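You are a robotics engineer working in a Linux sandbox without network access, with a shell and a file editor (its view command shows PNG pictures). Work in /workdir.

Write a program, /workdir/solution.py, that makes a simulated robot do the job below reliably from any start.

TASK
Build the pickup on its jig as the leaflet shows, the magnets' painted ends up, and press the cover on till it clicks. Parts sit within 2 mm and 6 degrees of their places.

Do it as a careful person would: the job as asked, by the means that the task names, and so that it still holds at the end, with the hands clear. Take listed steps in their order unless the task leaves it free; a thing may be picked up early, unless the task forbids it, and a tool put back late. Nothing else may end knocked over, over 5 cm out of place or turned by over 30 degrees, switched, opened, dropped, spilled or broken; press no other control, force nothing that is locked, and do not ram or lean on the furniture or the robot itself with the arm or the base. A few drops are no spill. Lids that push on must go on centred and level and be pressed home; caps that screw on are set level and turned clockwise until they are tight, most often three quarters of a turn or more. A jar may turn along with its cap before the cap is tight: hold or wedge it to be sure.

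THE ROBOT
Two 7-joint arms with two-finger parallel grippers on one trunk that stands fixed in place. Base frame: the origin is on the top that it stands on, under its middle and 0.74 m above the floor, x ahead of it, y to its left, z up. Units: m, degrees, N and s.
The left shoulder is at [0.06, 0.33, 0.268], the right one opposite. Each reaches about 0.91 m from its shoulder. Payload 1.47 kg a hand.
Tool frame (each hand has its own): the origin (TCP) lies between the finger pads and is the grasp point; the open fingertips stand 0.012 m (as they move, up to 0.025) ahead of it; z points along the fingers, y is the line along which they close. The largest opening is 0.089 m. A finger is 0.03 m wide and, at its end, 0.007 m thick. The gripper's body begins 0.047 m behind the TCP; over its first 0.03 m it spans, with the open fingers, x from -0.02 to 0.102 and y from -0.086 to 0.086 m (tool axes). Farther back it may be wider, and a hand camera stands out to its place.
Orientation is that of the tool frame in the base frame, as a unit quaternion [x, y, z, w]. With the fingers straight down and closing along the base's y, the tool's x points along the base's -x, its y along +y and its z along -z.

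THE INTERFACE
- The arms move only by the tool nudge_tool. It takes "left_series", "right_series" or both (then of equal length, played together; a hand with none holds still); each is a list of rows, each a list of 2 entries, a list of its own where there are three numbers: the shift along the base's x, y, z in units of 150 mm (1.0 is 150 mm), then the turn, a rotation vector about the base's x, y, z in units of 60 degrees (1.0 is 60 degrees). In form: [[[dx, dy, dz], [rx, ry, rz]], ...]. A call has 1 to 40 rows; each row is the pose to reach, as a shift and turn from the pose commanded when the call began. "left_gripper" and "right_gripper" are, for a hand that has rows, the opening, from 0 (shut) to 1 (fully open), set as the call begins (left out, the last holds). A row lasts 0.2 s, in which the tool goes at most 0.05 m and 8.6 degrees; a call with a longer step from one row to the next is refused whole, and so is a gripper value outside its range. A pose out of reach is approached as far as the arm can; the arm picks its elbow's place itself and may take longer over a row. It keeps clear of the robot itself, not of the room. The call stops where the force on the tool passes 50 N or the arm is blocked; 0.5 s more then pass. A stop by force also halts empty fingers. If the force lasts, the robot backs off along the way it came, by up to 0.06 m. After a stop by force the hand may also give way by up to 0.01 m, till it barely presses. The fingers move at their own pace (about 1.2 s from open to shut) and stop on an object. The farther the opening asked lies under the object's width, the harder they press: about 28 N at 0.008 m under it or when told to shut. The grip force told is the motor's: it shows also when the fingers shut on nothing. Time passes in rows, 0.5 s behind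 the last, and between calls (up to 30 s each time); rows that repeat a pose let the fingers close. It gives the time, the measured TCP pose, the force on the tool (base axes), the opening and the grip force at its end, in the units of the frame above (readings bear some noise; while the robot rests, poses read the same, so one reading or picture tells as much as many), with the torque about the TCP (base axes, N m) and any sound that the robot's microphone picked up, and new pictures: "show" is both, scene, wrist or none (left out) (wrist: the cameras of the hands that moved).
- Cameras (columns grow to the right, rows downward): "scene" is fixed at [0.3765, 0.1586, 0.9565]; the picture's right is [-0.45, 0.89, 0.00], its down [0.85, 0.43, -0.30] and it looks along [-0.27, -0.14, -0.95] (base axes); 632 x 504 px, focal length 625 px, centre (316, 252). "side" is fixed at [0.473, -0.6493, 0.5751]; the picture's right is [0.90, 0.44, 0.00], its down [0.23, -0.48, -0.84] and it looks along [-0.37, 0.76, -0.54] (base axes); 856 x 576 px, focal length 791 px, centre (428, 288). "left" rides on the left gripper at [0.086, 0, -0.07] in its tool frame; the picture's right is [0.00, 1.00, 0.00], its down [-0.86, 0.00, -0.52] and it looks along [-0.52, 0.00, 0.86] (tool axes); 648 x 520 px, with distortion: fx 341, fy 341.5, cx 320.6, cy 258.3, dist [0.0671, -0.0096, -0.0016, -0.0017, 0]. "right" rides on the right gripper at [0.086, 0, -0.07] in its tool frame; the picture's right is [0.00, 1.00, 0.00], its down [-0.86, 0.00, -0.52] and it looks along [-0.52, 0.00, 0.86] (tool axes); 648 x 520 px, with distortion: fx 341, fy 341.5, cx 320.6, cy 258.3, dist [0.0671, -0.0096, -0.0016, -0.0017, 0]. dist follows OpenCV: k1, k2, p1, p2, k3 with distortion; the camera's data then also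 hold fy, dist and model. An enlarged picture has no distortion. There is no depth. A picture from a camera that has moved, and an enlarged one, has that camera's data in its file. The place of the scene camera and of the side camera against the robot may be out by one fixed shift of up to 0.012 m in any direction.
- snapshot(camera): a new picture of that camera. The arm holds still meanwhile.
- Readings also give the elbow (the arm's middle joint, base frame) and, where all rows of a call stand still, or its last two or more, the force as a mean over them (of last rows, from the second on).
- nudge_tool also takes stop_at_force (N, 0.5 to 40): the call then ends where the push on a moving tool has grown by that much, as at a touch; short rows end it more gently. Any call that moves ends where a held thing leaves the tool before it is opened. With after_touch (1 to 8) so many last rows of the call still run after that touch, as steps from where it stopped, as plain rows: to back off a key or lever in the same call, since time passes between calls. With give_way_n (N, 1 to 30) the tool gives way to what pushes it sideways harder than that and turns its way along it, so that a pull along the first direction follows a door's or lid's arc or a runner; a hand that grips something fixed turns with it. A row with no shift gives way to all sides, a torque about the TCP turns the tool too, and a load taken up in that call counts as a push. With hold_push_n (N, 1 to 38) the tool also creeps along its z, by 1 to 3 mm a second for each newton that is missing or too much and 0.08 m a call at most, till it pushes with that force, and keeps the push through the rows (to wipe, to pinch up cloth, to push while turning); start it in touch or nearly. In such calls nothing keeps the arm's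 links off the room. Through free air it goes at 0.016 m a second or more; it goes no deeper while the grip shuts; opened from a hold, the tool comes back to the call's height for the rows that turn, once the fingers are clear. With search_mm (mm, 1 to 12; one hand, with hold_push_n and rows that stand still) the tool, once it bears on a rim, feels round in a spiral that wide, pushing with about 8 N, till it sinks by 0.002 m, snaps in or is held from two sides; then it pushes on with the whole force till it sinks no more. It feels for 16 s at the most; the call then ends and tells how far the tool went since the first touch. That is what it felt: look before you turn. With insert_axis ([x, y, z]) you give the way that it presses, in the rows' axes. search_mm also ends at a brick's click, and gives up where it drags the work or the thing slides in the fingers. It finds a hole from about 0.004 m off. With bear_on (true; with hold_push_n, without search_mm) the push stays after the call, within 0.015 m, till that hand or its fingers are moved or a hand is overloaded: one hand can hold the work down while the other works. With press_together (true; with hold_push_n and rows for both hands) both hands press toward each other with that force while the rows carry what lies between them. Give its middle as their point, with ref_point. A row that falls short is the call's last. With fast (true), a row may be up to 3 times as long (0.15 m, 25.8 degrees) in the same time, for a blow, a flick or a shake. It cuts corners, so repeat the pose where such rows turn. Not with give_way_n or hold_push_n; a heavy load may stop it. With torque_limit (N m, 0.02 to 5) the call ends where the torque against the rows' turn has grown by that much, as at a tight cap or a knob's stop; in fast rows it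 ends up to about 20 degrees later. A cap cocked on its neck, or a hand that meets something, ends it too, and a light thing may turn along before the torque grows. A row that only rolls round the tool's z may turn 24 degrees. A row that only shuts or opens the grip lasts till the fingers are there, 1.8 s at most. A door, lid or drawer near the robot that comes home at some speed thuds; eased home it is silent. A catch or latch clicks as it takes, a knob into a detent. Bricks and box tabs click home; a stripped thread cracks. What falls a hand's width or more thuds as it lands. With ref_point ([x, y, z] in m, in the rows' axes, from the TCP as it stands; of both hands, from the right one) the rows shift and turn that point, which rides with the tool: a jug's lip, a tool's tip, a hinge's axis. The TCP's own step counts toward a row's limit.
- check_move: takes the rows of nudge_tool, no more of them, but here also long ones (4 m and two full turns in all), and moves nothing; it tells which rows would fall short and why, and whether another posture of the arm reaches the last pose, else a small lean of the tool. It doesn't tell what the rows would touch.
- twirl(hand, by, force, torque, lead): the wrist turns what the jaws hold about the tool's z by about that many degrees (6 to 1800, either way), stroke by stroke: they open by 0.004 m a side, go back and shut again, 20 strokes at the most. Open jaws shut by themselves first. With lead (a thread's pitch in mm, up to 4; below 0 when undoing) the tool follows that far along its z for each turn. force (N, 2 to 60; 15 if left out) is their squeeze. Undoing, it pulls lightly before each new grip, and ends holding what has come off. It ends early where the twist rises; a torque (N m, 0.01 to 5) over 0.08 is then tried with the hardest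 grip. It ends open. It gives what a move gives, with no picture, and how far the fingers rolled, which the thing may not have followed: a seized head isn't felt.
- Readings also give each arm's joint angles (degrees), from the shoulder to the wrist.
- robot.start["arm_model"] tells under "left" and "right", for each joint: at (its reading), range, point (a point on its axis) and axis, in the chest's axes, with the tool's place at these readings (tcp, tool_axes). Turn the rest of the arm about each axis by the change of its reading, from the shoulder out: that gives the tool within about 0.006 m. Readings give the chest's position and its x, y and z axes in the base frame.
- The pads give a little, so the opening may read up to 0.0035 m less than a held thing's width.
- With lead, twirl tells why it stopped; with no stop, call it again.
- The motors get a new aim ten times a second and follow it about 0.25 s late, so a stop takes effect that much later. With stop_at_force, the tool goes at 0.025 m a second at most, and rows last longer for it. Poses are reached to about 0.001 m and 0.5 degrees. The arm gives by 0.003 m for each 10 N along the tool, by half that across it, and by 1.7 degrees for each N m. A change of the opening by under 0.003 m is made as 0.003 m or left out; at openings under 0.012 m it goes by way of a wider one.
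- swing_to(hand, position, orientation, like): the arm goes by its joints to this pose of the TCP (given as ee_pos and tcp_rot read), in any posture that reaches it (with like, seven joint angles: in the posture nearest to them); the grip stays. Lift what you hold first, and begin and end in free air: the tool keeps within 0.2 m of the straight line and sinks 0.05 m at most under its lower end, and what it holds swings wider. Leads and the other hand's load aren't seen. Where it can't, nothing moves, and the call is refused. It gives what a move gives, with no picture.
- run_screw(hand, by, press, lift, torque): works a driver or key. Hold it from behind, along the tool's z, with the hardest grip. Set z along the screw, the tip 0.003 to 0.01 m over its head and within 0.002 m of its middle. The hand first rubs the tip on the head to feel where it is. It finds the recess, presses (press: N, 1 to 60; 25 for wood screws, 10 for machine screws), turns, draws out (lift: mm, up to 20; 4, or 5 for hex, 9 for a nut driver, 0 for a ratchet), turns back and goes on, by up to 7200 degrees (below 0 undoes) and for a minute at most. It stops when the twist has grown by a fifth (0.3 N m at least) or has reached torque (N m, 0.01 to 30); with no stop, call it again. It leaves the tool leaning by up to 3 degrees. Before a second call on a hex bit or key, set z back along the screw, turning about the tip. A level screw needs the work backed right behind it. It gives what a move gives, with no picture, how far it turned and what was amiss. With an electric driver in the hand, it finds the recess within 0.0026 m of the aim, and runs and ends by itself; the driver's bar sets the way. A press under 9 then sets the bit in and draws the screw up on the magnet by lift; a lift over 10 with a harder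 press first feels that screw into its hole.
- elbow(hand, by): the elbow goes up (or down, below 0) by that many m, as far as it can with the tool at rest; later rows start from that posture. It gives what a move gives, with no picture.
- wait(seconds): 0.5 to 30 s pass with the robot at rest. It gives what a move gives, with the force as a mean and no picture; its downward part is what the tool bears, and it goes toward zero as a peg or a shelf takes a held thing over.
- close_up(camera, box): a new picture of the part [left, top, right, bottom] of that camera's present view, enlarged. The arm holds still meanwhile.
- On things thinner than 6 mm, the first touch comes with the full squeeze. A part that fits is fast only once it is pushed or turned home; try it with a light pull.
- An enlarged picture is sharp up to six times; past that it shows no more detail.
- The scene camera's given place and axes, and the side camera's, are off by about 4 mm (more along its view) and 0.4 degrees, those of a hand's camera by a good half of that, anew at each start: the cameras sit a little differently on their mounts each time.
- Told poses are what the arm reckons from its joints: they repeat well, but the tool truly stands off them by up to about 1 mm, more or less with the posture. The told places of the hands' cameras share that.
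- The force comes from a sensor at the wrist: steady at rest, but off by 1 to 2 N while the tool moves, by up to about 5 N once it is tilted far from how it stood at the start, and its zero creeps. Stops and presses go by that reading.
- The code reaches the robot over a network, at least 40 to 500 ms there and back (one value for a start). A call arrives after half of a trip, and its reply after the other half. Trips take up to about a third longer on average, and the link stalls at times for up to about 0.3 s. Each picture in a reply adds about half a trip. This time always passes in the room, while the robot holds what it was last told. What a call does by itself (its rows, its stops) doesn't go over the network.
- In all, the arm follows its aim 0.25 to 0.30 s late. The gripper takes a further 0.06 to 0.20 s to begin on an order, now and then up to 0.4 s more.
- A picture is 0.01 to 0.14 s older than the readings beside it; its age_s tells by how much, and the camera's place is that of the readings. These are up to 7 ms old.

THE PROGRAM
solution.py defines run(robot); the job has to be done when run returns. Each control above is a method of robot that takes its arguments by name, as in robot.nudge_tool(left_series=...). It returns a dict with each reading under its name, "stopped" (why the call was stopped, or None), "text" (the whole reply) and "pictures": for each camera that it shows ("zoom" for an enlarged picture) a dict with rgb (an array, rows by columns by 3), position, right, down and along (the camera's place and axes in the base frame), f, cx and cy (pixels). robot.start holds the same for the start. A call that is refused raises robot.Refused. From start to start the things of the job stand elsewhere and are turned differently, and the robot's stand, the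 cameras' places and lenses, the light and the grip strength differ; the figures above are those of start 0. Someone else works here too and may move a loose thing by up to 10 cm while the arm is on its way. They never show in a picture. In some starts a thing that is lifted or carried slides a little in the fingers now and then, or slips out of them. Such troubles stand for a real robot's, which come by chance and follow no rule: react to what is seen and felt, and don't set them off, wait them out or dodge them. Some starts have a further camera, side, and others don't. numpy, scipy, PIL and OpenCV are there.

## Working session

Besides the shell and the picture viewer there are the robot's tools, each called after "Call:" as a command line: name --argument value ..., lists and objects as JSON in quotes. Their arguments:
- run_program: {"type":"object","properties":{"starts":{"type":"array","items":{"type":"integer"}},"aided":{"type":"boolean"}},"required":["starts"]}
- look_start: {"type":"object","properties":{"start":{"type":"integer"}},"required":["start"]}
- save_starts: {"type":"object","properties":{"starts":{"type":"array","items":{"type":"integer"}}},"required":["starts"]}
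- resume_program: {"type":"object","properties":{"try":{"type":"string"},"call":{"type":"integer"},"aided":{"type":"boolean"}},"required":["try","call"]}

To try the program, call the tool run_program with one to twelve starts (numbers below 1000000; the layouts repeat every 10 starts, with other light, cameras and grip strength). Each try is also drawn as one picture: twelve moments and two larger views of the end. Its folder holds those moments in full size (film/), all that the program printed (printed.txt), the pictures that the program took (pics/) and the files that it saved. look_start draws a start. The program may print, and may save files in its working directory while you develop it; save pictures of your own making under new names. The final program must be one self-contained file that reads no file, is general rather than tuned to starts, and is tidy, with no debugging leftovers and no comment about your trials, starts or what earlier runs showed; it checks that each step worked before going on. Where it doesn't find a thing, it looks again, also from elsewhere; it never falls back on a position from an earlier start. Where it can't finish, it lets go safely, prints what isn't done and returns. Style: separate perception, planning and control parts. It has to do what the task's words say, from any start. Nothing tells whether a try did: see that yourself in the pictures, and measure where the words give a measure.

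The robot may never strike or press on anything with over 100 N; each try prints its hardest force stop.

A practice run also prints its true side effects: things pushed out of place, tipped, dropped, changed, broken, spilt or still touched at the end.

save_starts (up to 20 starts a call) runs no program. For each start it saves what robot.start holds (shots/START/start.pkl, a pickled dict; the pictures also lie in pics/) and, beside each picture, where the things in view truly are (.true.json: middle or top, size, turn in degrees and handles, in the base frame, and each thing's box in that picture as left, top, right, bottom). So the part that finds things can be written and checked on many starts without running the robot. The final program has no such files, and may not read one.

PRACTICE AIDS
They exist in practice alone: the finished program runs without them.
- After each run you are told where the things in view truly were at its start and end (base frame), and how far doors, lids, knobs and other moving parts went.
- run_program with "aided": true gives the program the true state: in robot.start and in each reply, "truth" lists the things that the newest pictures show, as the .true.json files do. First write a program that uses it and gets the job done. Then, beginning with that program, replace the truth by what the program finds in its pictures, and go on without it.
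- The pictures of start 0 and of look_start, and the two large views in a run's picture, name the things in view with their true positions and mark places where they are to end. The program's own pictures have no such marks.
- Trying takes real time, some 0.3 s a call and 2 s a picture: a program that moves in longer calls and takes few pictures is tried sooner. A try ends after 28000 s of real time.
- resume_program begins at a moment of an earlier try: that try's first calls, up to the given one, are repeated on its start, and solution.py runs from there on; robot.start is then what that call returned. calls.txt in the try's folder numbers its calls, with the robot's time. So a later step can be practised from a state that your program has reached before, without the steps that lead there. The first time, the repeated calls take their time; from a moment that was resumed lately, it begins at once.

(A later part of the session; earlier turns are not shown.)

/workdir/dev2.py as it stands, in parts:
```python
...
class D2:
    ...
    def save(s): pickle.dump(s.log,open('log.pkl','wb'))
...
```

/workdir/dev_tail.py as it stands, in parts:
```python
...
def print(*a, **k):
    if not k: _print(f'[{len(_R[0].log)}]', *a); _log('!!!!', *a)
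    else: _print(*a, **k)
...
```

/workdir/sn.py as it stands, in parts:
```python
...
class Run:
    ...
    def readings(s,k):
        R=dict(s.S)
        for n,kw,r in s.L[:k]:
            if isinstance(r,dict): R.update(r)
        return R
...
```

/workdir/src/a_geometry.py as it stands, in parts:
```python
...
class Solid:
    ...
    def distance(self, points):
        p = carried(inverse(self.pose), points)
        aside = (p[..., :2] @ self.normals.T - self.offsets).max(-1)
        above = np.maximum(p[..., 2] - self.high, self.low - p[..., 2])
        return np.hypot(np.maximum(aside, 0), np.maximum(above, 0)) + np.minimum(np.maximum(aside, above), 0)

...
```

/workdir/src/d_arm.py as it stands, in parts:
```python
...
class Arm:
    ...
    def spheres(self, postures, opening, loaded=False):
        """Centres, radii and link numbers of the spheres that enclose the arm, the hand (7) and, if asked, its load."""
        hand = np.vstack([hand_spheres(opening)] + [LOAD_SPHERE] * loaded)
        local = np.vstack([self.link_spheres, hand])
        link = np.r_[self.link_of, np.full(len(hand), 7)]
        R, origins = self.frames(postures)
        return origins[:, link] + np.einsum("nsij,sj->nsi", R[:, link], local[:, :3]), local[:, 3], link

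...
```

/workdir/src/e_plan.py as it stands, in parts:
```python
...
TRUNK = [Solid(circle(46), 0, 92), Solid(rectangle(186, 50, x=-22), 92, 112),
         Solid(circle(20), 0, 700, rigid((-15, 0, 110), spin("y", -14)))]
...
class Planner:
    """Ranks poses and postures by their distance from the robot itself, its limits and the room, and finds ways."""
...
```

```bash
cd /workdir; cat lg.sh; grep -nE "insert|heard|!!!!|done|lift_of|press|find_held" runs/021_start7/log.txt | cut -c1-230
```

```text
#!/bin/bash
# lg.sh run from to [regex to drop]
awk -v a=$2 -v b=$3 '/^\[/{n=substr($0,2,3)+0} n>=a&&n<=b' runs/$1*/log.txt | grep -v -E "picture|route|${4:-zzzz}" | sed -E 's/ +/ /g; s/\[ /[/g; s/ \]/]/g; s/ \([0-9.]+s\)//; s/stopped in row/st/; s/the force on the tool changed by as much as was asked.*/touch/' | cut -c1-190
88:[ 40    71] find_held <base p [167.3 -20.2  47.6] y-90 t0.5 s1.00/0.67 err[ 0.3 -0.2  2.3] tt1> moved [ 0.2  0.  -0.2 -0.4  0.3 -0.2] (0.1s)
92:[ 43    76] insert search=False lift 0.6 (0.0s)
97:[ 46    79] lift_of 0.4334557686735181 (0.1s)
98:[ 46    79] build =========== done base plate (17.4s)
126:[ 62   100] find_held <bobbin [167.8 -19.5  47. ] y-90 t0.1 s0.90/0.68 err[ 0.8 -0.5  2.5] tt0> moved [-0.   0.  -0.  -0.1  0.2  0. ] (0.1s)
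130:[ 65   104] insert search=False lift -0.7 (0.0s)
135:[ 68   107] lift_of 0.08828428059804594 (0.1s)
136:[ 68   107] build =========== done bobbin (1.1s)
176:[ 89   139] find_held <red ma [167.  -13.4  51.9] y90 t1.4 s0.95/0.44 err[ 0.2  1.5 -1.1] tt2> moved [ -0.9   0.4   0.8  -0.7   1.9 180. ] (0.1s)
180:[ 92   143] insert search=False lift 7.0 (0.0s)
185:[ 95   146] lift_of 1.6842337339113946 (0.1s)
192:[101   156] press -0.6585460725995773 (0.2s)
193:[101   156] build =========== done red magnet in hole 3 (3.6s)
225:[117   175] find_held <red ma [167.1 -23.3  59.5] y90 t0.8 s0.89/0.66 err[ 0.3  1.7 -0.5] tt1> moved [  -2.1   -0.2    0.7    0.3   -0.8 -180. ] (0.1s)
229:[120   179] insert search=False lift 13.3 (0.0s)
234:[123   181] find_held <red ma [167.3 -23.5  59.5] y90 t0.2 s0.82/0.77 err[ 0.3  2.5 -1.5] tt1> moved [-1.6  0.   1.9 -0.1  0.1 -0. ] (0.1s)
239:[127   190] insert search=True lift -0.8 (0.0s)
244:[130   193] lift_of 0.8653065002531264 (0.1s)
245:[130   193] build =========== done red magnet in hole 4 (2.9s)
272:[146   218] find_held <blue m [167.4  -3.   59. ] y120 t0.4 s0.93/0.77 err[-0.6  1.  -1.5] tt1> moved [  -0.8   -0.3    1.1   -0.2   -0.  -180. ] (0.1s)
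276:[149   223] insert search=False lift 8.6 (0.0s)
281:[152   226] lift_of 0.7394907419995107 (0.1s)
282:[152   226] build =========== done blue magnet in hole 2 (4.2s)
312:[168   248] find_held <blue m [165.6 -34.5  59.1] y105 t0.2 s0.60/0.72 err[-0.4  2.5 -1.4] tt1> moved [ -1.    0.1   1.1   0.5  -0.5 180. ] (0.1s)
316:[171   252] insert search=False lift 13.8 (0.0s)
321:[174   254] find_held <blue m [167.3 -35.8  60.3] y105 t0.8 s0.66/0.74 err[-0.8  1.1 -1.2] tt1> moved [-0.9 -0.2  0.8  0.7 -0.5 -0. ] (0.1s)
326:[178   263] insert search=True lift 2.7 (0.0s)
331:[181   266] lift_of 0.12882526224066027 (0.1s)
332:[181   266] build =========== done blue magnet in hole 5 (4.7s)
364:[199   293] find_held <blue m [167.    7.3  60.6] y30 t0.2 s0.92/0.42 err[0.9 0.3 0.1] tt0> moved [  0.    0.   -0.3 -81.8   0.4 160.3] (0.1s)
368:[202   297] insert search=False lift 7.2 (0.0s)
373:[205   300] lift_of 3.981316874383964 (0.1s)
383:[213   316] press -0.05528213731096798 (0.7s)
384:[213   316] build =========== done blue magnet in hole 1 (4.7s)
412:[226   337] !!!! blue magnet in hole 6: the fingers closed to 5.9 mm
451:[246   370] find_held <blue m [166.9 -45.6  58.7] y-30 t0.8 s0.80/0.71 err[-1.   0.5 -1.8] tt1> moved [ -0.8   0.1   0.9 180.    1.2  -0.5] (0.1s)
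455:[249   374] insert search=False lift 12.7 (0.0s)
460:[252   376] find_held <blue m [167.1 -45.5  57.9] y-30 t1.2 s0.80/0.69 err[ 0.3  0.5 -0.6] tt1> moved [-0.8 -0.   0.7 -0.   0.9  0.5] (0.1s)
464:[255   380] insert search=True lift 7.3 (0.0s)
469:[258   383] lift_of 0.31157907917033256 (0.1s)
470:[258   383] build =========== done blue magnet in hole 6 (5.8s)
510:[282   423] find_held <cover [168.  -20.8  61.9] y90 t0.9 s0.97/0.78 err[ 0.9  0.3 -0.1] tt1> moved [ 0.1 -0.1 -0.4  0.6  0.5 -0. ] (0.1s)
514:[285   428] insert search=False lift 0.4 (0.0s)
519:[288   432] lift_of 0.4147816472887911 (0.1s)
526:[294   441]    nudge r [168.2 -19.9  71. ] w 9.7 F [-1.1 -2.   3.4] [ 30 -12  43 157  15  34 149]  stop_at_force=26 heard: snap | stopped in row 15 (right hand): the force on the tool changed by as much as was asked; the comma
529:[296   443] press 0.8456580937177449 (0.1s)
530:[296   443] build =========== done cover (5.6s)
537:[300   450] !!!! real 687 cpu 50 sim 450.0
```

```bash
cd /workdir; sed -n 1,70p runs/021_start0/log.txt | cut -c1-200; cat sn.py
```

```text
[  1     2]    nudge l [417.5 199.3 380.5] w 88.9 F [-0.1 -0.2  0.1] [  39  -19  -15  110   -5   88 -155]  
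[  2     3]    nudge r [ 434.5 -157.3  379.8] w 88.9 F [ 0.2  0.  -0.3] [  83  -19  -47  104  -14   89 -143]  
[  2     3] route 2 (0.0s)
[  3     6]    swing l [265.4  64.8 656.6] w 88.9 F [-0.3  0.2 -0.3] [ 63 -24  -7  75  -2  99 -78] dq 2 
[  4     8]    swing l [ 59.8 196.3 841.1] w 88.9 F [-0.2 -0.2  0. ] [ 87 -30  -1  41   3 110  -1] dq 3 
[  4     8] route 1 (0.0s)
[  5    10]    swing r [ 242.2 -260.3  388.8] w 88.9 F [0.3 0.2 0. ] [  76  -52  -31  122  -12  115 -127] dq 1 
[  6    12]    nudge r [ 242.4 -260.   388.8] w 40.3 F [ 0.1  0.  -0.2] [  76  -52  -31  122  -12  115 -127]  
[  7    12]    picture right
[  7    12] true_mount [ 1.4 -0.8 -0.5  0.2 -0.1 -0. ] (0.3s)
[  8    12]    picture right
[  8    12] route 2 (0.0s)
[  9    20]    swing r [ 210.2 -175.7  640.5] w 40.3 F [ 0.3  0.2 -0.4] [ 80 -41 -15  81  -5 112 -65] dq 2 
[ 10    22]    swing r [  59.1 -195.6  840.8] w 40.3 F [-0.1  0.  -0.5] [ 87 -30  -1  40   3 110  -1] dq 3 
[ 10    22] route 2 (0.0s)
[ 11    24]    swing l [ 90.5  23.  653. ] w 88.9 F [-0.2  0.2  0.1] [ 83 -29   3  80  -4  99  43] dq 4 
[ 12    25]    swing l [117.   -0.8 387.1] w 88.9 F [-0.3  0.2 -0.2] [ 82 -28   7 118 -13  89  89] dq 4 
[ 13    27]    nudge l [117.2  -0.8 387.4] w 39.6 F [-0.3  0.1 -0.2] [ 82 -28   7 118 -13  89  88]  
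[ 14    27]    picture left
[ 14    27] true_mount [ 2.3  0.6 -3.1 -0.3 -0.1  0.2] (0.4s)
[ 15    27]    picture left
[ 15    27] route 1 (0.0s)
[ 16    34]    swing l [115.3 260.1 384.3] w 39.6 F [-0.2  0.1 -0.1] [ 90 -76   3 138 -14 118  84] dq 0 
[ 17    34]    picture left
[ 17    34] route 2 (0.0s)
[ 18    40]    swing l [ 80.7 205.4 637.3] w 39.6 F [-0.3 -0.2 -0.2] [ 86 -53   2  89  -5 114  39] dq 4 
[ 19    42]    swing l [ 59.7 196.2 840.7] w 39.6 F [-0.3  0.1 -0.2] [ 88 -30   0  40   2 110  -1] dq 2 
[ 19    42] route 2 (0.0s)
[ 20    44]    swing r [ 81.8 -23.1 618.8] w 40.3 F [ 0.3  0.2 -0.2] [ 73 -28  -1  82  16 104 -61] dq 2 
[ 21    46]    swing r [ 92.1 -29.5 349.2] w 40.3 F [ 0.   0.1 -0.3] [  62  -26   -2  125   29   98 -120] dq 0 
[ 22    46]    picture right
[ 22    46] find_leaflet [<leafle [-101.3   33.4    0.7] y97 t0.2 s0.74/0.74>] (0.6s)
[ 22    46] review 
      <rack [121.  179.7  -0. ] y90 t0.1 s0.99/1.00 err[-2.  -0.3 -0.5] tt0>
      <red ma [163.3 170.7   0. ] y90 t0.0 s1.00/1.00 err[-1.7 -0.3  0. ] tt0>
      <red ma [164.3 227.7   0. ] y90 t0.0 s0.92/1.00 err[-1.7 -0.3  0. ] tt0>
      <blue m [121.3 215.7  10. ] y90 t0.0 s0.97/0.72 err[-1.7 -0.3 -0.5] tt0>
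      <blue m [ 72.8 135.4  -0. ] y90 t0.0 s1.00/1.00 err[-2.2 -0.6 -0.5] tt0>
      <blue m [ 91.3 197.6   0. ] y90 t0.0 s0.93/0.93 err[-1.7 -0.4 -0.5] tt0> (1.3s)
[ 22    46] review 
      <jig [131.6 -30.3  -0. ] y90 t0.1 s0.82/1.00 err[-1.5 -0.3 -1. ] tt0>
      <board [ 124.1 -178.6    0. ] y93 t0.3 s0.81/0.91 err[-0.9 -0.6 -4.5] tt0>
      <rack [121.1 180.1  -0. ] y90 t0.0 s0.98/0.89 err[-1.9  0.1 -0.5] tt0>
      <bobbin [ 110.7 -238.8    8.7] y162 t3.1 s0.76/0.58 err[-0.9 -0.4 -0.6] tt0>
      <cover [  24.6 -140.4    8.3] y103 t25.3 s0.97/0.98 err[-1.4 -0.4  1.6] tt25>
      <red ma [164.3 227.9  -0. ] y90 t0.0 s1.00/1.00 err[-1.7 -0.1 -0. ] tt0>
      <red ma [163.4 170.9  -0. ] y90 t0.0 s1.00/1.00 err[-1.6 -0.1 -0. ] tt0>
      <blue m [121.3 215.8  10. ] y90 t0.0 s0.95/0.72 err[-1.7 -0.2 -0.5] tt0>
      <blue m [ 91.6 198.1   0. ] y90 t0.0 s0.98/0.89 err[-1.4  0.1 -0.5] tt0>
      <blue m [ 73.2 135.9  -0. ] y90 t0.0 s1.00/1.00 err[-1.8 -0.1 -0.5] tt0>
      <blue m [217.9 -36.   -0. ] y90 t0.0 s0.94/1.00 err[-1.1 -0.  -0.5] tt0> (1.9s)
[ 22    46] review 
      <jig [133.8 -31.4  -0. ] y90 t0.1 s0.79/0.57 err[ 0.7 -1.4 -1. ] tt0>
      <board [ 126.2 -179.7    0. ] y92 t0.1 s0.90/0.90 err[ 1.2 -1.7 -4.5] tt0>
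      <bobbin [ 112.4 -240.3    7.1] y162 t0.3 s0.78/0.97 err[ 0.6 -1.5 -2.4] tt0>
      <cover [  26.8 -142.1    7.6] y103 t25.9 s0.99/1.00 err[ 0.8 -2.   0.9] tt25>
      <blue m [219.8 -37.4  -0. ] y90 t0.0 s1.00/1.00 err[ 0.8 -1.4 -0.5] tt0> (0.8s)
[ 22    46] route 3 (0.0s)
[ 23    53]    swing r [ 280.9 -190.4  369.5] w 40.3 F [ 0.2  0.7 -0.1] [   9  -36   -1  128   25  100 -111] dq 1 
[ 24    55]    swing r [ 266.8 -404.1  382.1] w 40.3 F [0.1 0.2 0.1] [ -42  -47   -1  131   20  102 -100] dq 0 
[ 25    57]    swing r [ 116.1 -501.3  387.4] w 40.3 F [ 0.   0.3 -0.2] [-88 -58  -3 134  14 103 -87] dq 5 
[ 26    57]    picture right
[ 26    57] review  (0.1s)
[ 26    57] route 2 (0.0s)
[ 27    63]    swing r [ 261.4 -307.   644.9] w 40.3 F [ 0.1  0.4 -0.2] [  2 -44  -2  87   7 106 -43] dq 1 
[ 28    66]    swing r [  59.6 -196.4  840.9] w 40.3 F [ 0.6  0.2 -0.2] [ 88 -31   0  41   2 109  -1] dq 2 
[ 28    66] route 3 (0.0s)
[ 29    68]    swing l [228.2 158.7 712.7] w 39.6 F [-0.5 -0.1 -0.1] [ 44 -30   1  66   0 109  46] dq 2 
[ 30    70]    swing l [341.1 319.3 550.9] w 39.6 F [ 0.   0.  -0.1] [  6 -31   1  92  -5 107  96] dq 0 
[ 31    72]    swing l [244.1 500.7 384.3] w 39.6 F [ 0.4 -0.2  0.1] [-37 -32   2 119  -8 106 144] dq 1 
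exec(open('/workdir/lib.py').read())
SH={s.name:s for s in (JIG,RACK,BOARD,LEAFLET,PLATE,BOBBIN,COVER,*MAGNETS)}
class Run:
    def __init__(s,run):
        s.dir=glob.glob(f'/workdir/runs/{run}*')[0]; s.S,s.L=pickle.load(open(s.dir+'/rec.pkl','rb')); s.N=pickle.load(open(s.dir+'/snap.pkl','rb'))
    def readings(s,k):
        R=dict(s.S)
        for n,kw,r in s.L[:k]:
            if isinstance(r,dict): R.update(r)
        return R
    def view(s,k):
        n,kw,r=s.L[k-1]; assert n=='close_up',n; h=kw['camera']; R=s.readings(k); T=tool_of(R,h); w=1000*R[h+'_grip_width']
        pic=r['pictures']['zoom']; p0=camera_pose(pic)
        poses=[x[2] for x in s.N if x[0]>=k and np.linalg.norm(x[2][:3,3]-p0[:3,3])<12]
        v=View(pic,poses[0] if poses else p0,Thing(finger_shape(w),T).solids+TRUNK); v.tool=T; v.truth=r.get('truth'); return v
    def things(s,k,tag=None): return [Thing(SH[n],p) for x in s.N if x[0]==k and (tag is None or x[1]==tag) for n,p in x[3]]
if __name__=='__main__':
    R=Run(sys.argv[1]); ims=[]
    for a in sys.argv[2:]:
        k=int(a.strip('r')); v=R.view(k); im=rgb(v) if 'r' in a else draw(v,R.things(k)); cv2.putText(im,str(k),(5,25),0,0.8,(0,255,255),2); ims.append(im)
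    sheet(ims,2 if len(ims)<=4 else 3,1.0 if len(ims)<=4 else 0.8)
```

```bash
cd /workdir; python3 sn.py 021_start0 8r 15r 22r 17r; cat lib.py
```

```text
import pickle,glob,sys,time
for _f in sorted(glob.glob('/workdir/src/*.py')):
    exec(compile(open(_f).read(),_f,'exec'))
np.set_printoptions(precision=2,suppress=True,linewidth=170)
def rgb(view): return np.clip(np.exp(view.image)-12,0,255).astype('u1')[...,::-1].copy()
def draw(view,things,im=None,col=(0,255,0)):
    im=rgb(view) if im is None else im
    for t in things:
        e=facing_edges(moved_edges(t.shape.edges,t.pose),view.eye,t.solids); e=e[view.shows(e[:,0])]
        for x in view.project(e[:,0]): cv2.circle(im,(int(x[0]*16),int(x[1]*16)),14,col,-1,cv2.LINE_AA,4)
    return im
def sheet(ims,cols=3,scale=0.8,out='/workdir/pics/a.png'):
    ims=[cv2.resize(i,None,fx=scale,fy=scale,interpolation=cv2.INTER_AREA) for i in ims]
    h=max(i.shape[0] for i in ims); w=max(i.shape[1] for i in ims); ims=[np.pad(i,((0,h-i.shape[0]),(0,w-i.shape[1]),(0,0))) for i in ims]
    while len(ims)%cols: ims.append(ims[0]*0)
    cv2.imwrite(out,np.vstack([np.hstack(ims[i:i+cols]) for i in range(0,len(ims),cols)]))
CAM=rigid((85.5,0,-70.2),Rotation.from_matrix([[0,-0.8563,-0.5165],[1,0,0],[0,-0.5165,0.8563]]).as_matrix())
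class Replay:
    """Feeds recorded replies to the program's classes, in order."""
    class Refused(Exception): pass
    def __init__(s,path): s.start,s.log=pickle.load(open(path,'rb')); s.i=0
def tool_of(r,h): return rigid(1000*np.array(r[h+'_ee_pos']),Rotation.from_quat(r[h+'_tcp_rot']).as_matrix())
def shots(path):
    """(hand, picture, tool, opening, truth, index) of every close_up of a record"""
    S,L=pickle.load(open(path,'rb')); out=[]; R=dict(S)
    for i,(n,k,r) in enumerate(L):
        if isinstance(r,dict): R.update(r)
        if n=='close_up' and isinstance(r,dict):
            h=k['camera']; out.append((h,r['pictures']['zoom'],tool_of(R,h),1000*R[h+'_grip_width'],r.get('truth'),i))
    return S,out
def mount0(S,h): return inverse(tool_of(S,h))@camera_pose(S['pictures'][h])
def mkview(shot,mount):
    h,p,T,w=shot[:4]; return View(p,T@mount,Thing(finger_shape(w),T).solids+TRUNK)
```

View /workdir/pics/a.png

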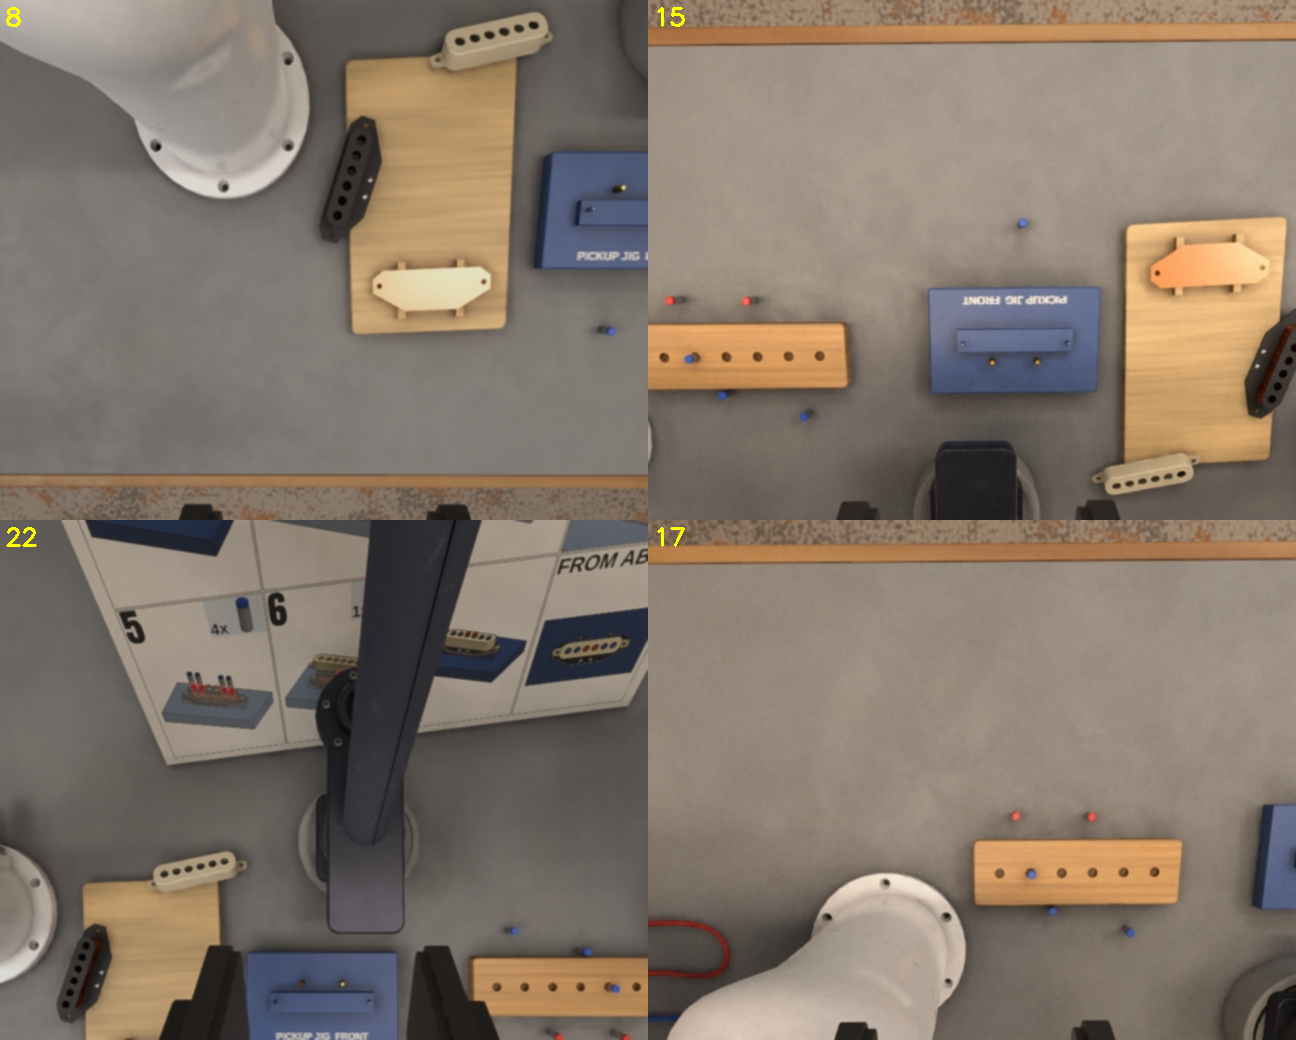

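```bash
cd /workdir; cat sub.py; ./lg.sh 021_start7 213 250 "^ <|review"; cat t24.py
```

```text
def sub(path, a, b, n=1):
    path='/workdir/src/'+path if '/' not in path else path
    s=open(path).read(); assert a in s, (path, a); open(path,'w').write(s.replace(a,b,n))
[213 316] nudge l [166.6 11.4 96.9] w 0.0 F [0.2 -0.4 0.1] [66 -13 5 155 2 38 70] 
[213 316] press -0.05528213731096798
[213 316] build =========== done blue magnet in hole 1
[213 316] plan_pick <opt left c1062 [229.8 -265.6 25.5] lean0 yaw-18 g40 [77 35 -4 86 3 59 54]>
[214 317] nudge l [166.8 11.4 121.6] w 0.0 F [0.3 -0.3 0.3] [66 -16 5 153 2 43 70] 
[215 320] swing l [221. -199. 138.9] w 0.0 F [0.3 0.1 0.3] [66 13 6 122 7 30 -24] dq 1 
 <rack [185.8 -250.8 0.] y69 t0.3 s1.00/0.95 err[-0.1 0.2 -0.5] tt0>
 <blue m [219.3 -253.2 3.1] y95 t90.0 s0.84/1.00 err[0.9 0.3 0.1] tt90>
[216 320] look_closer None
[216 320] plan_pick <opt left c1071 [229.1 -266.9 25.5] lean0 yaw-22 g50 [71 35 4 86 -3 59 54]>
[217 323] swing l [228.8 -266.6 120.6] w 0.0 F [0.1 0. -0.2] [70 35 5 86 -3 59 54] dq 1 
[218 325] nudge l [228.8 -266.7 120.9] w 28.8 F [0.1 0.1 -0.1] [70 35 5 86 -3 59 54] 
 <rack [185.3 -251. 0.] y69 t0.2 s0.99/0.83 err[-0.7 -0. -0.5] tt0>
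 <blue m [218.6 -253.3 3.1] y-99 t90.0 s0.88/1.00 err[0.2 0.3 0.1] tt90>
[219 325] follow_up <opt left c1071 [228.3 -267. 25.5] lean0 yaw-23 g50 [71 35 4 86 -3 59 53]>
[220 327] nudge l [228.6 -267. 59.8] w 28.8 F [-0.2 -0.4 0.2] [70 40 5 88 -4 52 54] 
[221 327] measure <blue m [218.5 -252.9 3.1] y-96 t90.0 s0.70/1.00 err[-0.3 0.6 0.1] tt90>
[221 327] follow_up <opt left c1071 [227.6 -267. 25.5] lean0 yaw-25 g50 [71 35 5 86 -3 59 51]>
[222 328] nudge l [228.1 -267.8 54.3] w 28.8 F [0.3 -0.2 0.2] [70 41 5 88 -4 51 52] 
[223 332] nudge l [227.3 -266.5 24.8] w 28.8 F [0.1 0. 1.2] [70 43 5 90 -5 47 53] stop_at_force=4 st 17 (left hand): touch
[224 334] nudge l [227.4 -266.5 24.8] w 5.9 F [0.5 -0.2 0.2] [70 43 5 90 -5 47 53] 
[225 335] nudge l [227.2 -266.5 24.8] w 28.8 F [-0.1 -0.2 0.2] [70 43 5 90 -5 47 53] 
[226 337] nudge l [227. -266.2 48.9] w 28.8 F [0. -0.3 0.] [70 41 5 90 -5 50 52] 
[226 337] !!!! blue magnet in hole 6: the fingers closed to 5.9 mm
[226 337] plan_pick <opt left c1072 [228.3 -265.2 25.5] lean0 yaw165 g40 [73 35 1 87 -1 59 -120]>
[227 339] nudge l [227.3 -266. 120.1] w 28.8 F [0.3 -0.1 -0.3] [70 35 6 87 -4 58 52] 
[228 342] swing l [250. -208.4 138.8] w 28.8 F [-0.2 -0.2 0.5] [62 19 6 111 17 42 -65] dq 4 
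 <rack [183.6 -250.2 -0.] y69 t0.3 s0.95/0.90 err[-0.4 0.8 -0.5] tt0>
 <blue m [208.6 -257.5 3.1] y156 t90.0 s0.92/1.00 err[0.2 0.5 0.1] tt90>
[229 342] look_closer None
[229 342] plan_pick <opt left c105 [233.1 -268.8 25.2] lean0 yaw-25 g0 [76 36 -2 85 2 59 48]>
[230 346] swing l [233.2 -268.7 121.] w 28.8 F [0.2 -0.5 0.3] [76 36 -2 85 1 59 48] dq 0 
[231 348] nudge l [233.2 -268.7 121.1] w 12.8 F [-0.2 -0.4 -0.1] [76 36 -2 85 1 59 49] 
 <rack [182.9 -250.7 0.] y69 t0.1 s1.00/0.82 err[-1.1 0.3 -0.5] tt0>
 <blue m [206.3 -262.3 3.1] y6 t90.0 s0.81/1.00 err[-1.3 -1.6 0.1] tt90>
[232 348] follow_up <opt left c105 [233.1 -265.9 25.2] lean0 yaw-8 g0 [78 35 -6 86 4 59 64]>
[233 350] nudge l [233.1 -265.5 59.5] w 12.8 F [0.1 -0.6 0.2] [78 40 -5 88 4 52 64] 
[234 350] measure <blue m [207.2 -258. 3.1] y-30 t90.0 s0.72/1.00 err[-1.2 -0. 0.1] tt90>
[234 350] follow_up <opt left c105 [231.6 -269.4 25.2] lean0 yaw-25 g0 [76 36 -2 85 2 59 48]>
[235 352] nudge l [231.8 -269.2 54.1] w 12.8 F [0.2 -0.1 -0.2] [75 41 -1 88 1 52 48] 
[236 356] nudge l [231.9 -270.2 25.] w 12.8 F [0.3 0.2 0.7] [75 44 -1 88 1 48 49] stop_at_force=4 st 17 (left hand): touch
[237 357] nudge l [231.9 -270.1 25.] w 6.4 F [0.1 -0.1 0.1] [75 44 -1 88 1 48 49] 
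[238 359] nudge l [231.6 -269.5 59.5] w 6.4 F [0.5 -0.6 -0.1] [75 41 -1 88 1 52 49] 
[239 361] nudge l [231.6 -269.2 120.7] w 6.4 F [0.4 -0.4 -0.4] [75 36 -1 85 0 60 49] 
[239 361] explore 10
[240 363] swing l [221.4 -145.9 289.9] w 6.4 F [0.6 -0.2 -0.4] [56 7 17 98 -4 77 -17] dq 1 
[241 365] swing l [271.1 70. 108.4] w 6.4 F [0.2 -1.7 -1.1] [37 38 14 97 -2 108 -54] dq 1 
[242 368] swing l [185.9 -56.2 124.2] w 6.4 F [0.5 -1.7 -1.] [43 64 17 68 26 130 -146] dq 4 
[243 369] nudge l [185.8 -56. 124.3] w 6.4 F [0.7 -1.7 -0.8] [43 64 17 68 26 130 -146] 
[244 369] sight_assembly True <jig [167.7 -20.1 0.9] y-90 t0.2 s0.55/0.15 err[0.7 -0.1 -0.1] tt0>
[245 370] nudge l [186.6 -57.1 87.] w 6.4 F [0.4 -1.5 -1.] [43 70 18 64 24 129 -147] 
[246 370] sight_assembly True <jig [167.6 -20.2 0.3] y-90 t0.2 s0.59/0.18 err[0.7 -0.2 -0.7] tt0>
[246 370] find_held <blue m [166.9 -45.6 58.7] y-30 t0.8 s0.80/0.71 err[-1. 0.5 -1.8] tt1> moved [-0.8 0.1 0.9 180. 1.2 -0.5]
[247 372] nudge l [187. -58.1 78.3] w 6.4 F [0.6 -1.7 -0.7] [44 71 17 63 24 128 -147] the left forearm leant on something, up to 11 N
[248 372] nudge l [187. -57.9 76.] w 6.4 F [0.7 -1.6 -0.8] [44 71 17 63 24 128 -147] 
[249 374] nudge l [186.7 -57.9 70.1] w 6.4 F [0.6 -1.4 -0.5] [44 73 17 62 23 128 -147] stop_at_force=4 the left forearm leant on something, up to 5 N | st 7 (left hand): touch
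[249 374] insert search=False lift 12.7
[250 375] nudge l [187.2 -57.4 75.9] w 6.4 F [0.6 -1.8 -1.3] [44 72 18 62 23 128 -147] 
# planning over all layouts from true poses
exec(open('t5.py').read().split("if __name__")[0])
class Dummy:
    class Refused(Exception): pass
for i in map(int,sys.argv[1:]):
    V,TT=load(i); S,_=shots(f'runs/016_start{i}/rec.pkl'); r=Dummy(); r.start=S; J=Job(r); B=J.bench
    for x in TT:
        shape={v:k for k,v in NAME.items()}.get(x['name']); c=np.array(x['centre'])*1e3
        if shape in FIXTURES: B.things.append(Thing(shape,flat(c[0],c[1],0,x['yaw'])))
        if shape in MAGNETS:
            if x['tilt']>45:
                found=[find_magnet(shape,s,[v],[]) for v in V[1:6] for s in cap_spots(shape,v) if np.linalg.norm(v.at_height(s,3)-c)<14]
                ax=[f for f in found if f.lies][0].pose[:3,2]; B.things.append(Thing(shape,rigid(c-ax*shape.height/2+[0,0,.1],axes_from(ax,-UP))))
            else: B.things.append(Thing(shape,flat(c[0],c[1],10 if c[2]>15 else 0,90)))
    jig=B.one(JIG).pose
    for shape in PARTS:
        B.things.append(best_of(grounded(f,v,B.all(*FIXTURES)) for v in V[1:5] for f in [find_part(shape,v)] if not f.lies and f.pose[0,3]>0))
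    lf=[x for x in TT if x['name']==NAME[LEAFLET]][0]; c=np.array(lf['centre'])*1e3; B.things.append(Thing(LEAFLET,flat(c[0],c[1],0,lf['yaw'])@rigid((0,-96,0))))
    J.behind=back_row(B.one(JIG),B.one(LEAFLET)); out=[]
    for h in HANDS: J.hands.readings[h+'_joint angles']=PARKED
    for step in STEPS:
        t0=time.time(); o=J.plan_pick(step,B.all(step.shape))
        if o is None: out.append(f'NONE {step.name} {[(t.pose[:3,3].round(),t.lies) for t in B.all(step.shape)]}'); B.built.append(step); continue
        B.swap([o.thing],[]); p=next(J.placings(step,o.hand,o.grasp,inverse(o.grasp.tool)),o); B.built.append(step); J.hands.readings[o.hand+'_joint angles']=p.posture
        ko=J.planner.keep_off(carried(o.tool,KEEP_OFF[:,:3]))
        out.append(f"{step.name[:4]}:{o.hand[0]} c{o.cost:.0f} l{angle_between(o.tool[:3,2],-UP):.0f} g{o.grasp.cost:.0f}"+(f' ko{ko:.0f}' if ko<20 else '')+(f' LYING yaw{heading(p.tool[:3,2]):.0f} {p.posture.round()}' if o.thing.lies else '')+(f' {time.time()-t0:.0f}s' if time.time()-t0>3 else ''))
    print(i,' | '.join(out))
```

```bash
cd /workdir; grep -l "leant" runs/*/log.txt; grep -h "leant" runs/02*/log.txt runs/019*/log.txt | cut -c1-200 | head -20; cat > t27.py <<'E'
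exec(open('sn.py').read().split("if __name__")[0])
R=Run('021_start7'); P=Planner(R.S)
for k in (245,247,248,249,254,255):
    r=R.readings(k); q=np.array(r['left_joint angles']); c,rad,link=P.arms['left'].spheres(q,6.3); c=c[0]
    low=c[:,2]-rad
    print(k,q,'elbow',np.array(r['left_elbow'])*1e3)
    for l in range(3,8):
        i=np.where(link==l)[0]; j=i[low[i].argmin()]; print('   link',l,'lowest',low[j].round(1),c[j].round(),rad[j],'trunk',min((s.distance(c[i])-rad[i]).min() for s in TRUNK).round(1))
for x in R.S['truth']: print(x['name'],x.get('centre'),x.get('size'),x.get('yaw'))
E
python3 t27.py; ls runs/021_start7 runs/021_start7/film
```

```text
runs/021_start7/log.txt
[247   372]    nudge l [187.  -58.1  78.3] w 6.4 F [ 0.6 -1.7 -0.7] [  44   71   17   63   24  128 -147]  the left forearm leant on something, up to 11 N
[249   374]    nudge l [186.7 -57.9  70.1] w 6.4 F [ 0.6 -1.4 -0.5] [  44   73   17   62   23  128 -147]  stop_at_force=4 the left forearm leant on something, up to 5 N | stopped in row 7 (left hand):
[256   381]    nudge l [185.5 -58.1  63.6] w 12.8 F [ 0.3 -2.  -1.1] [  43   73   18   63   23  127 -147]  the left forearm leant on something, up to 5 N
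[257   383]    nudge l [186.  -56.8  87.3] w 12.8 F [ 0.6 -1.7 -0.9] [  42   69   18   66   23  127 -146]  the left forearm leant on something, up to 5 N
245 [  43.4   70.2   17.5   63.8   24.1  128.8 -147.2] elbow [261.9 118.  320.1]
   link 3 lowest 274.7 [262. 118. 321.] 46.0 trunk 220.7
   link 4 lowest 207.6 [370. -41. 250.] 42.0 trunk 257.6
   link 5 lowest 141.9 [ 397. -185.  180.] 38.0 trunk 283.5
   link 6 lowest 44.2 [ 399. -181.   86.] 42.0 trunk 218.2
   link 7 lowest 27.5 [ 285. -100.   45.] 17.0 trunk 102.3
247 [  43.6   71.4   17.4   62.6   23.7  128.5 -147. ] elbow [262.  116.1 314. ]
   link 3 lowest 268.5 [262. 117. 315.] 46.0 trunk 216.0
   link 4 lowest 201.3 [371. -42. 243.] 42.0 trunk 253.7
   link 5 lowest 135.3 [ 398. -186.  173.] 38.0 trunk 281.6
   link 6 lowest 37.6 [ 401. -182.   80.] 42.0 trunk 219.6
   link 7 lowest 20.0 [ 260. -115.   37.] 17.0 trunk 104.0
248 [  43.7   71.4   17.2   62.7   23.5  128.2 -146.8] elbow [262.  116.1 314. ]
   link 3 lowest 268.5 [261. 116. 314.] 46.0 trunk 215.9
   link 4 lowest 200.8 [370. -42. 243.] 42.0 trunk 253.6
   link 5 lowest 134.2 [ 397. -186.  172.] 38.0 trunk 280.7
   link 6 lowest 36.5 [ 401. -181.   79.] 42.0 trunk 219.8
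   link 7 lowest 18.0 [ 261. -115.   35.] 17.0 trunk 104.5
249 [  43.8   72.7   17.4   61.7   23.2  128.3 -146.8] elbow [262.  115.  306.8]
   link 3 lowest 261.9 [262. 115. 308.] 46.0 trunk 211.2
   link 4 lowest 193.2 [370. -43. 235.] 42.0 trunk 249.3
   link 5 lowest 126.2 [ 397. -187.  164.] 38.0 trunk 277.9
   link 6 lowest 28.5 [ 400. -182.   71.] 42.0 trunk 219.4
   link 7 lowest 11.0 [ 260. -115.   28.] 17.0 trunk 104.8
254 [  43.3   70.6   17.6   64.2   23.2  126.8 -146.4] elbow [262.1 118.1 318. ]
   link 3 lowest 272.7 [262. 118. 319.] 46.0 trunk 219.4
   link 4 lowest 203.1 [370. -41. 245.] 42.0 trunk 256.6
   link 5 lowest 135.4 [ 395. -184.  173.] 38.0 trunk 280.2
   link 6 lowest 37.2 [ 330. -140.   78.] 41.0 trunk 218.6
   link 7 lowest 17.4 [ 260. -114.   34.] 17.0 trunk 103.1
255 [  43.5   72.4   17.6   62.8   22.7  126.5 -146.7] elbow [263.  115.9 309. ]
   link 3 lowest 263.4 [263. 116. 309.] 46.0 trunk 212.6
   link 4 lowest 192.4 [370. -42. 234.] 42.0 trunk 250.7
   link 5 lowest 123.7 [ 395. -185.  162.] 38.0 trunk 276.5
   link 6 lowest 25.6 [ 330. -140.   67.] 41.0 trunk 219.6
   link 7 lowest 5.9 [ 260. -114.   23.] 17.0 trunk 105.4
copper base plate [0.107, 0.146, 0.018] [0.088, 0.03, 0.002] -79.0
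wound bobbin [0.172, 0.192, 0.017] [0.088, 0.03, 0.015] 72.0
blue-tipped pole magnet [0.288, -0.131, 0.01] [0.006, 0.006, 0.019] 28.0
blue-tipped pole magnet [0.218, -0.263, 0.003] [0.006, 0.006, 0.019] -175.0
red-tipped pole magnet [0.199, -0.218, 0.021] [0.006, 0.006, 0.022] 69.0
red-tipped pole magnet [0.207, -0.194, 0.021] [0.006, 0.006, 0.022] 82.0
blue-tipped pole magnet [0.205, -0.286, 0.01] [0.006, 0.006, 0.019] -102.0
blue-tipped pole magnet [0.173, -0.285, 0.02] [0.006, 0.006, 0.019] 69.0
pickup cover [0.282, 0.179, 0.013] [0.088, 0.02, 0.014] -120.0
pickup leaflet [0.499, -0.031, 0.133] [0.42, 0.193, 0.265] -76.0
magnet rack [0.186, -0.252, 0.009] [0.16, 0.05, 0.017] -111.0
pickup jig [0.167, -0.02, 0.019] [0.13, 0.08, 0.038] -90.0
pickup parts board [0.169, 0.158, 0.009] [0.12, 0.19, 0.017] -79.0
yellow patch lead [0.403, -0.566, 0.003] None None
blue patch lead [0.321, -0.566, 0.003] None None
runs/021_start7:
calls.txt
film
film.png
log.txt
pics
printed.txt
rec.pkl
snap.pkl
solution.py

runs/021_start7/film:
00_0s.png
01_24s.png
02_52s.png
03_69s.png
04_98s.png
05_126s.png
06_159s.png
07_201s.png
08_249s.png
09_294s.png
10_365s.png
11_450s.png
```

```bash
cd /workdir; python3 -c "
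from PIL import Image
a=Image.open('runs/021_start7/film/10_365s.png'); print(a.size)
"; grep -n "find_leaflet" runs/021_start7/log.txt; ls shots/7/pics
```

```text
(640, 400)
29:[ 20    40] find_leaflet [<leafle [401.7 -49.    1.3] y-76 t0.1 s0.68/0.97>] (0.8s)
000_left.json
000_left.png
000_left.true.json
000_right.json
000_right.png
000_right.true.json
000_scene.json
000_scene.png
000_scene.true.json
000_side.json
000_side.png
000_side.true.json
```

View /workdir/runs/021_start7/film/10_365s.png

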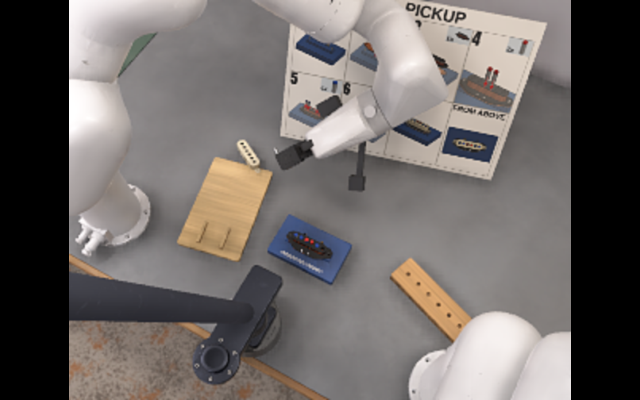

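```bash
cd /workdir; python3 -c "
from PIL import Image
ims=[Image.open('shots/7/pics/000_scene.png').convert('RGB'),Image.open('shots/7/pics/000_side.png').convert('RGB'),Image.open('runs/021_start7/film/11_450s.png').convert('RGB'),Image.open('runs/021_start7/film/09_294s.png').convert('RGB')]
W=Image.new('RGB',(1500,990)); W.paste(ims[0],(0,0)); W.paste(ims[1],(640,0)); W.paste(ims[2],(0,585)); W.paste(ims[3],(640,585)); W.save('pics/a.png')"; cat shots/7/pics/000_side.json shots/7/pics/000_scene.json | tr -d ' \n' | cut -c1-900
```

```text
{"position":[0.3327,-0.7029,0.6012],"right":[0.9864,0.1646,0.0],"down":[0.0976,-0.5849,-0.8052],"along":[-0.1325,0.7942,-0.593],"f":741.7,"cx":428.0,"cy":288.0,"age_s":0.086}{"position":[-0.1322,-0.1972,0.9085],"right":[0.4738,-0.8807,0.0],"down":[-0.7896,-0.4248,-0.4429],"along":[0.3901,0.2098,-0.8966],"f":672.0,"cx":316.0,"cy":252.0,"age_s":0.104}
```

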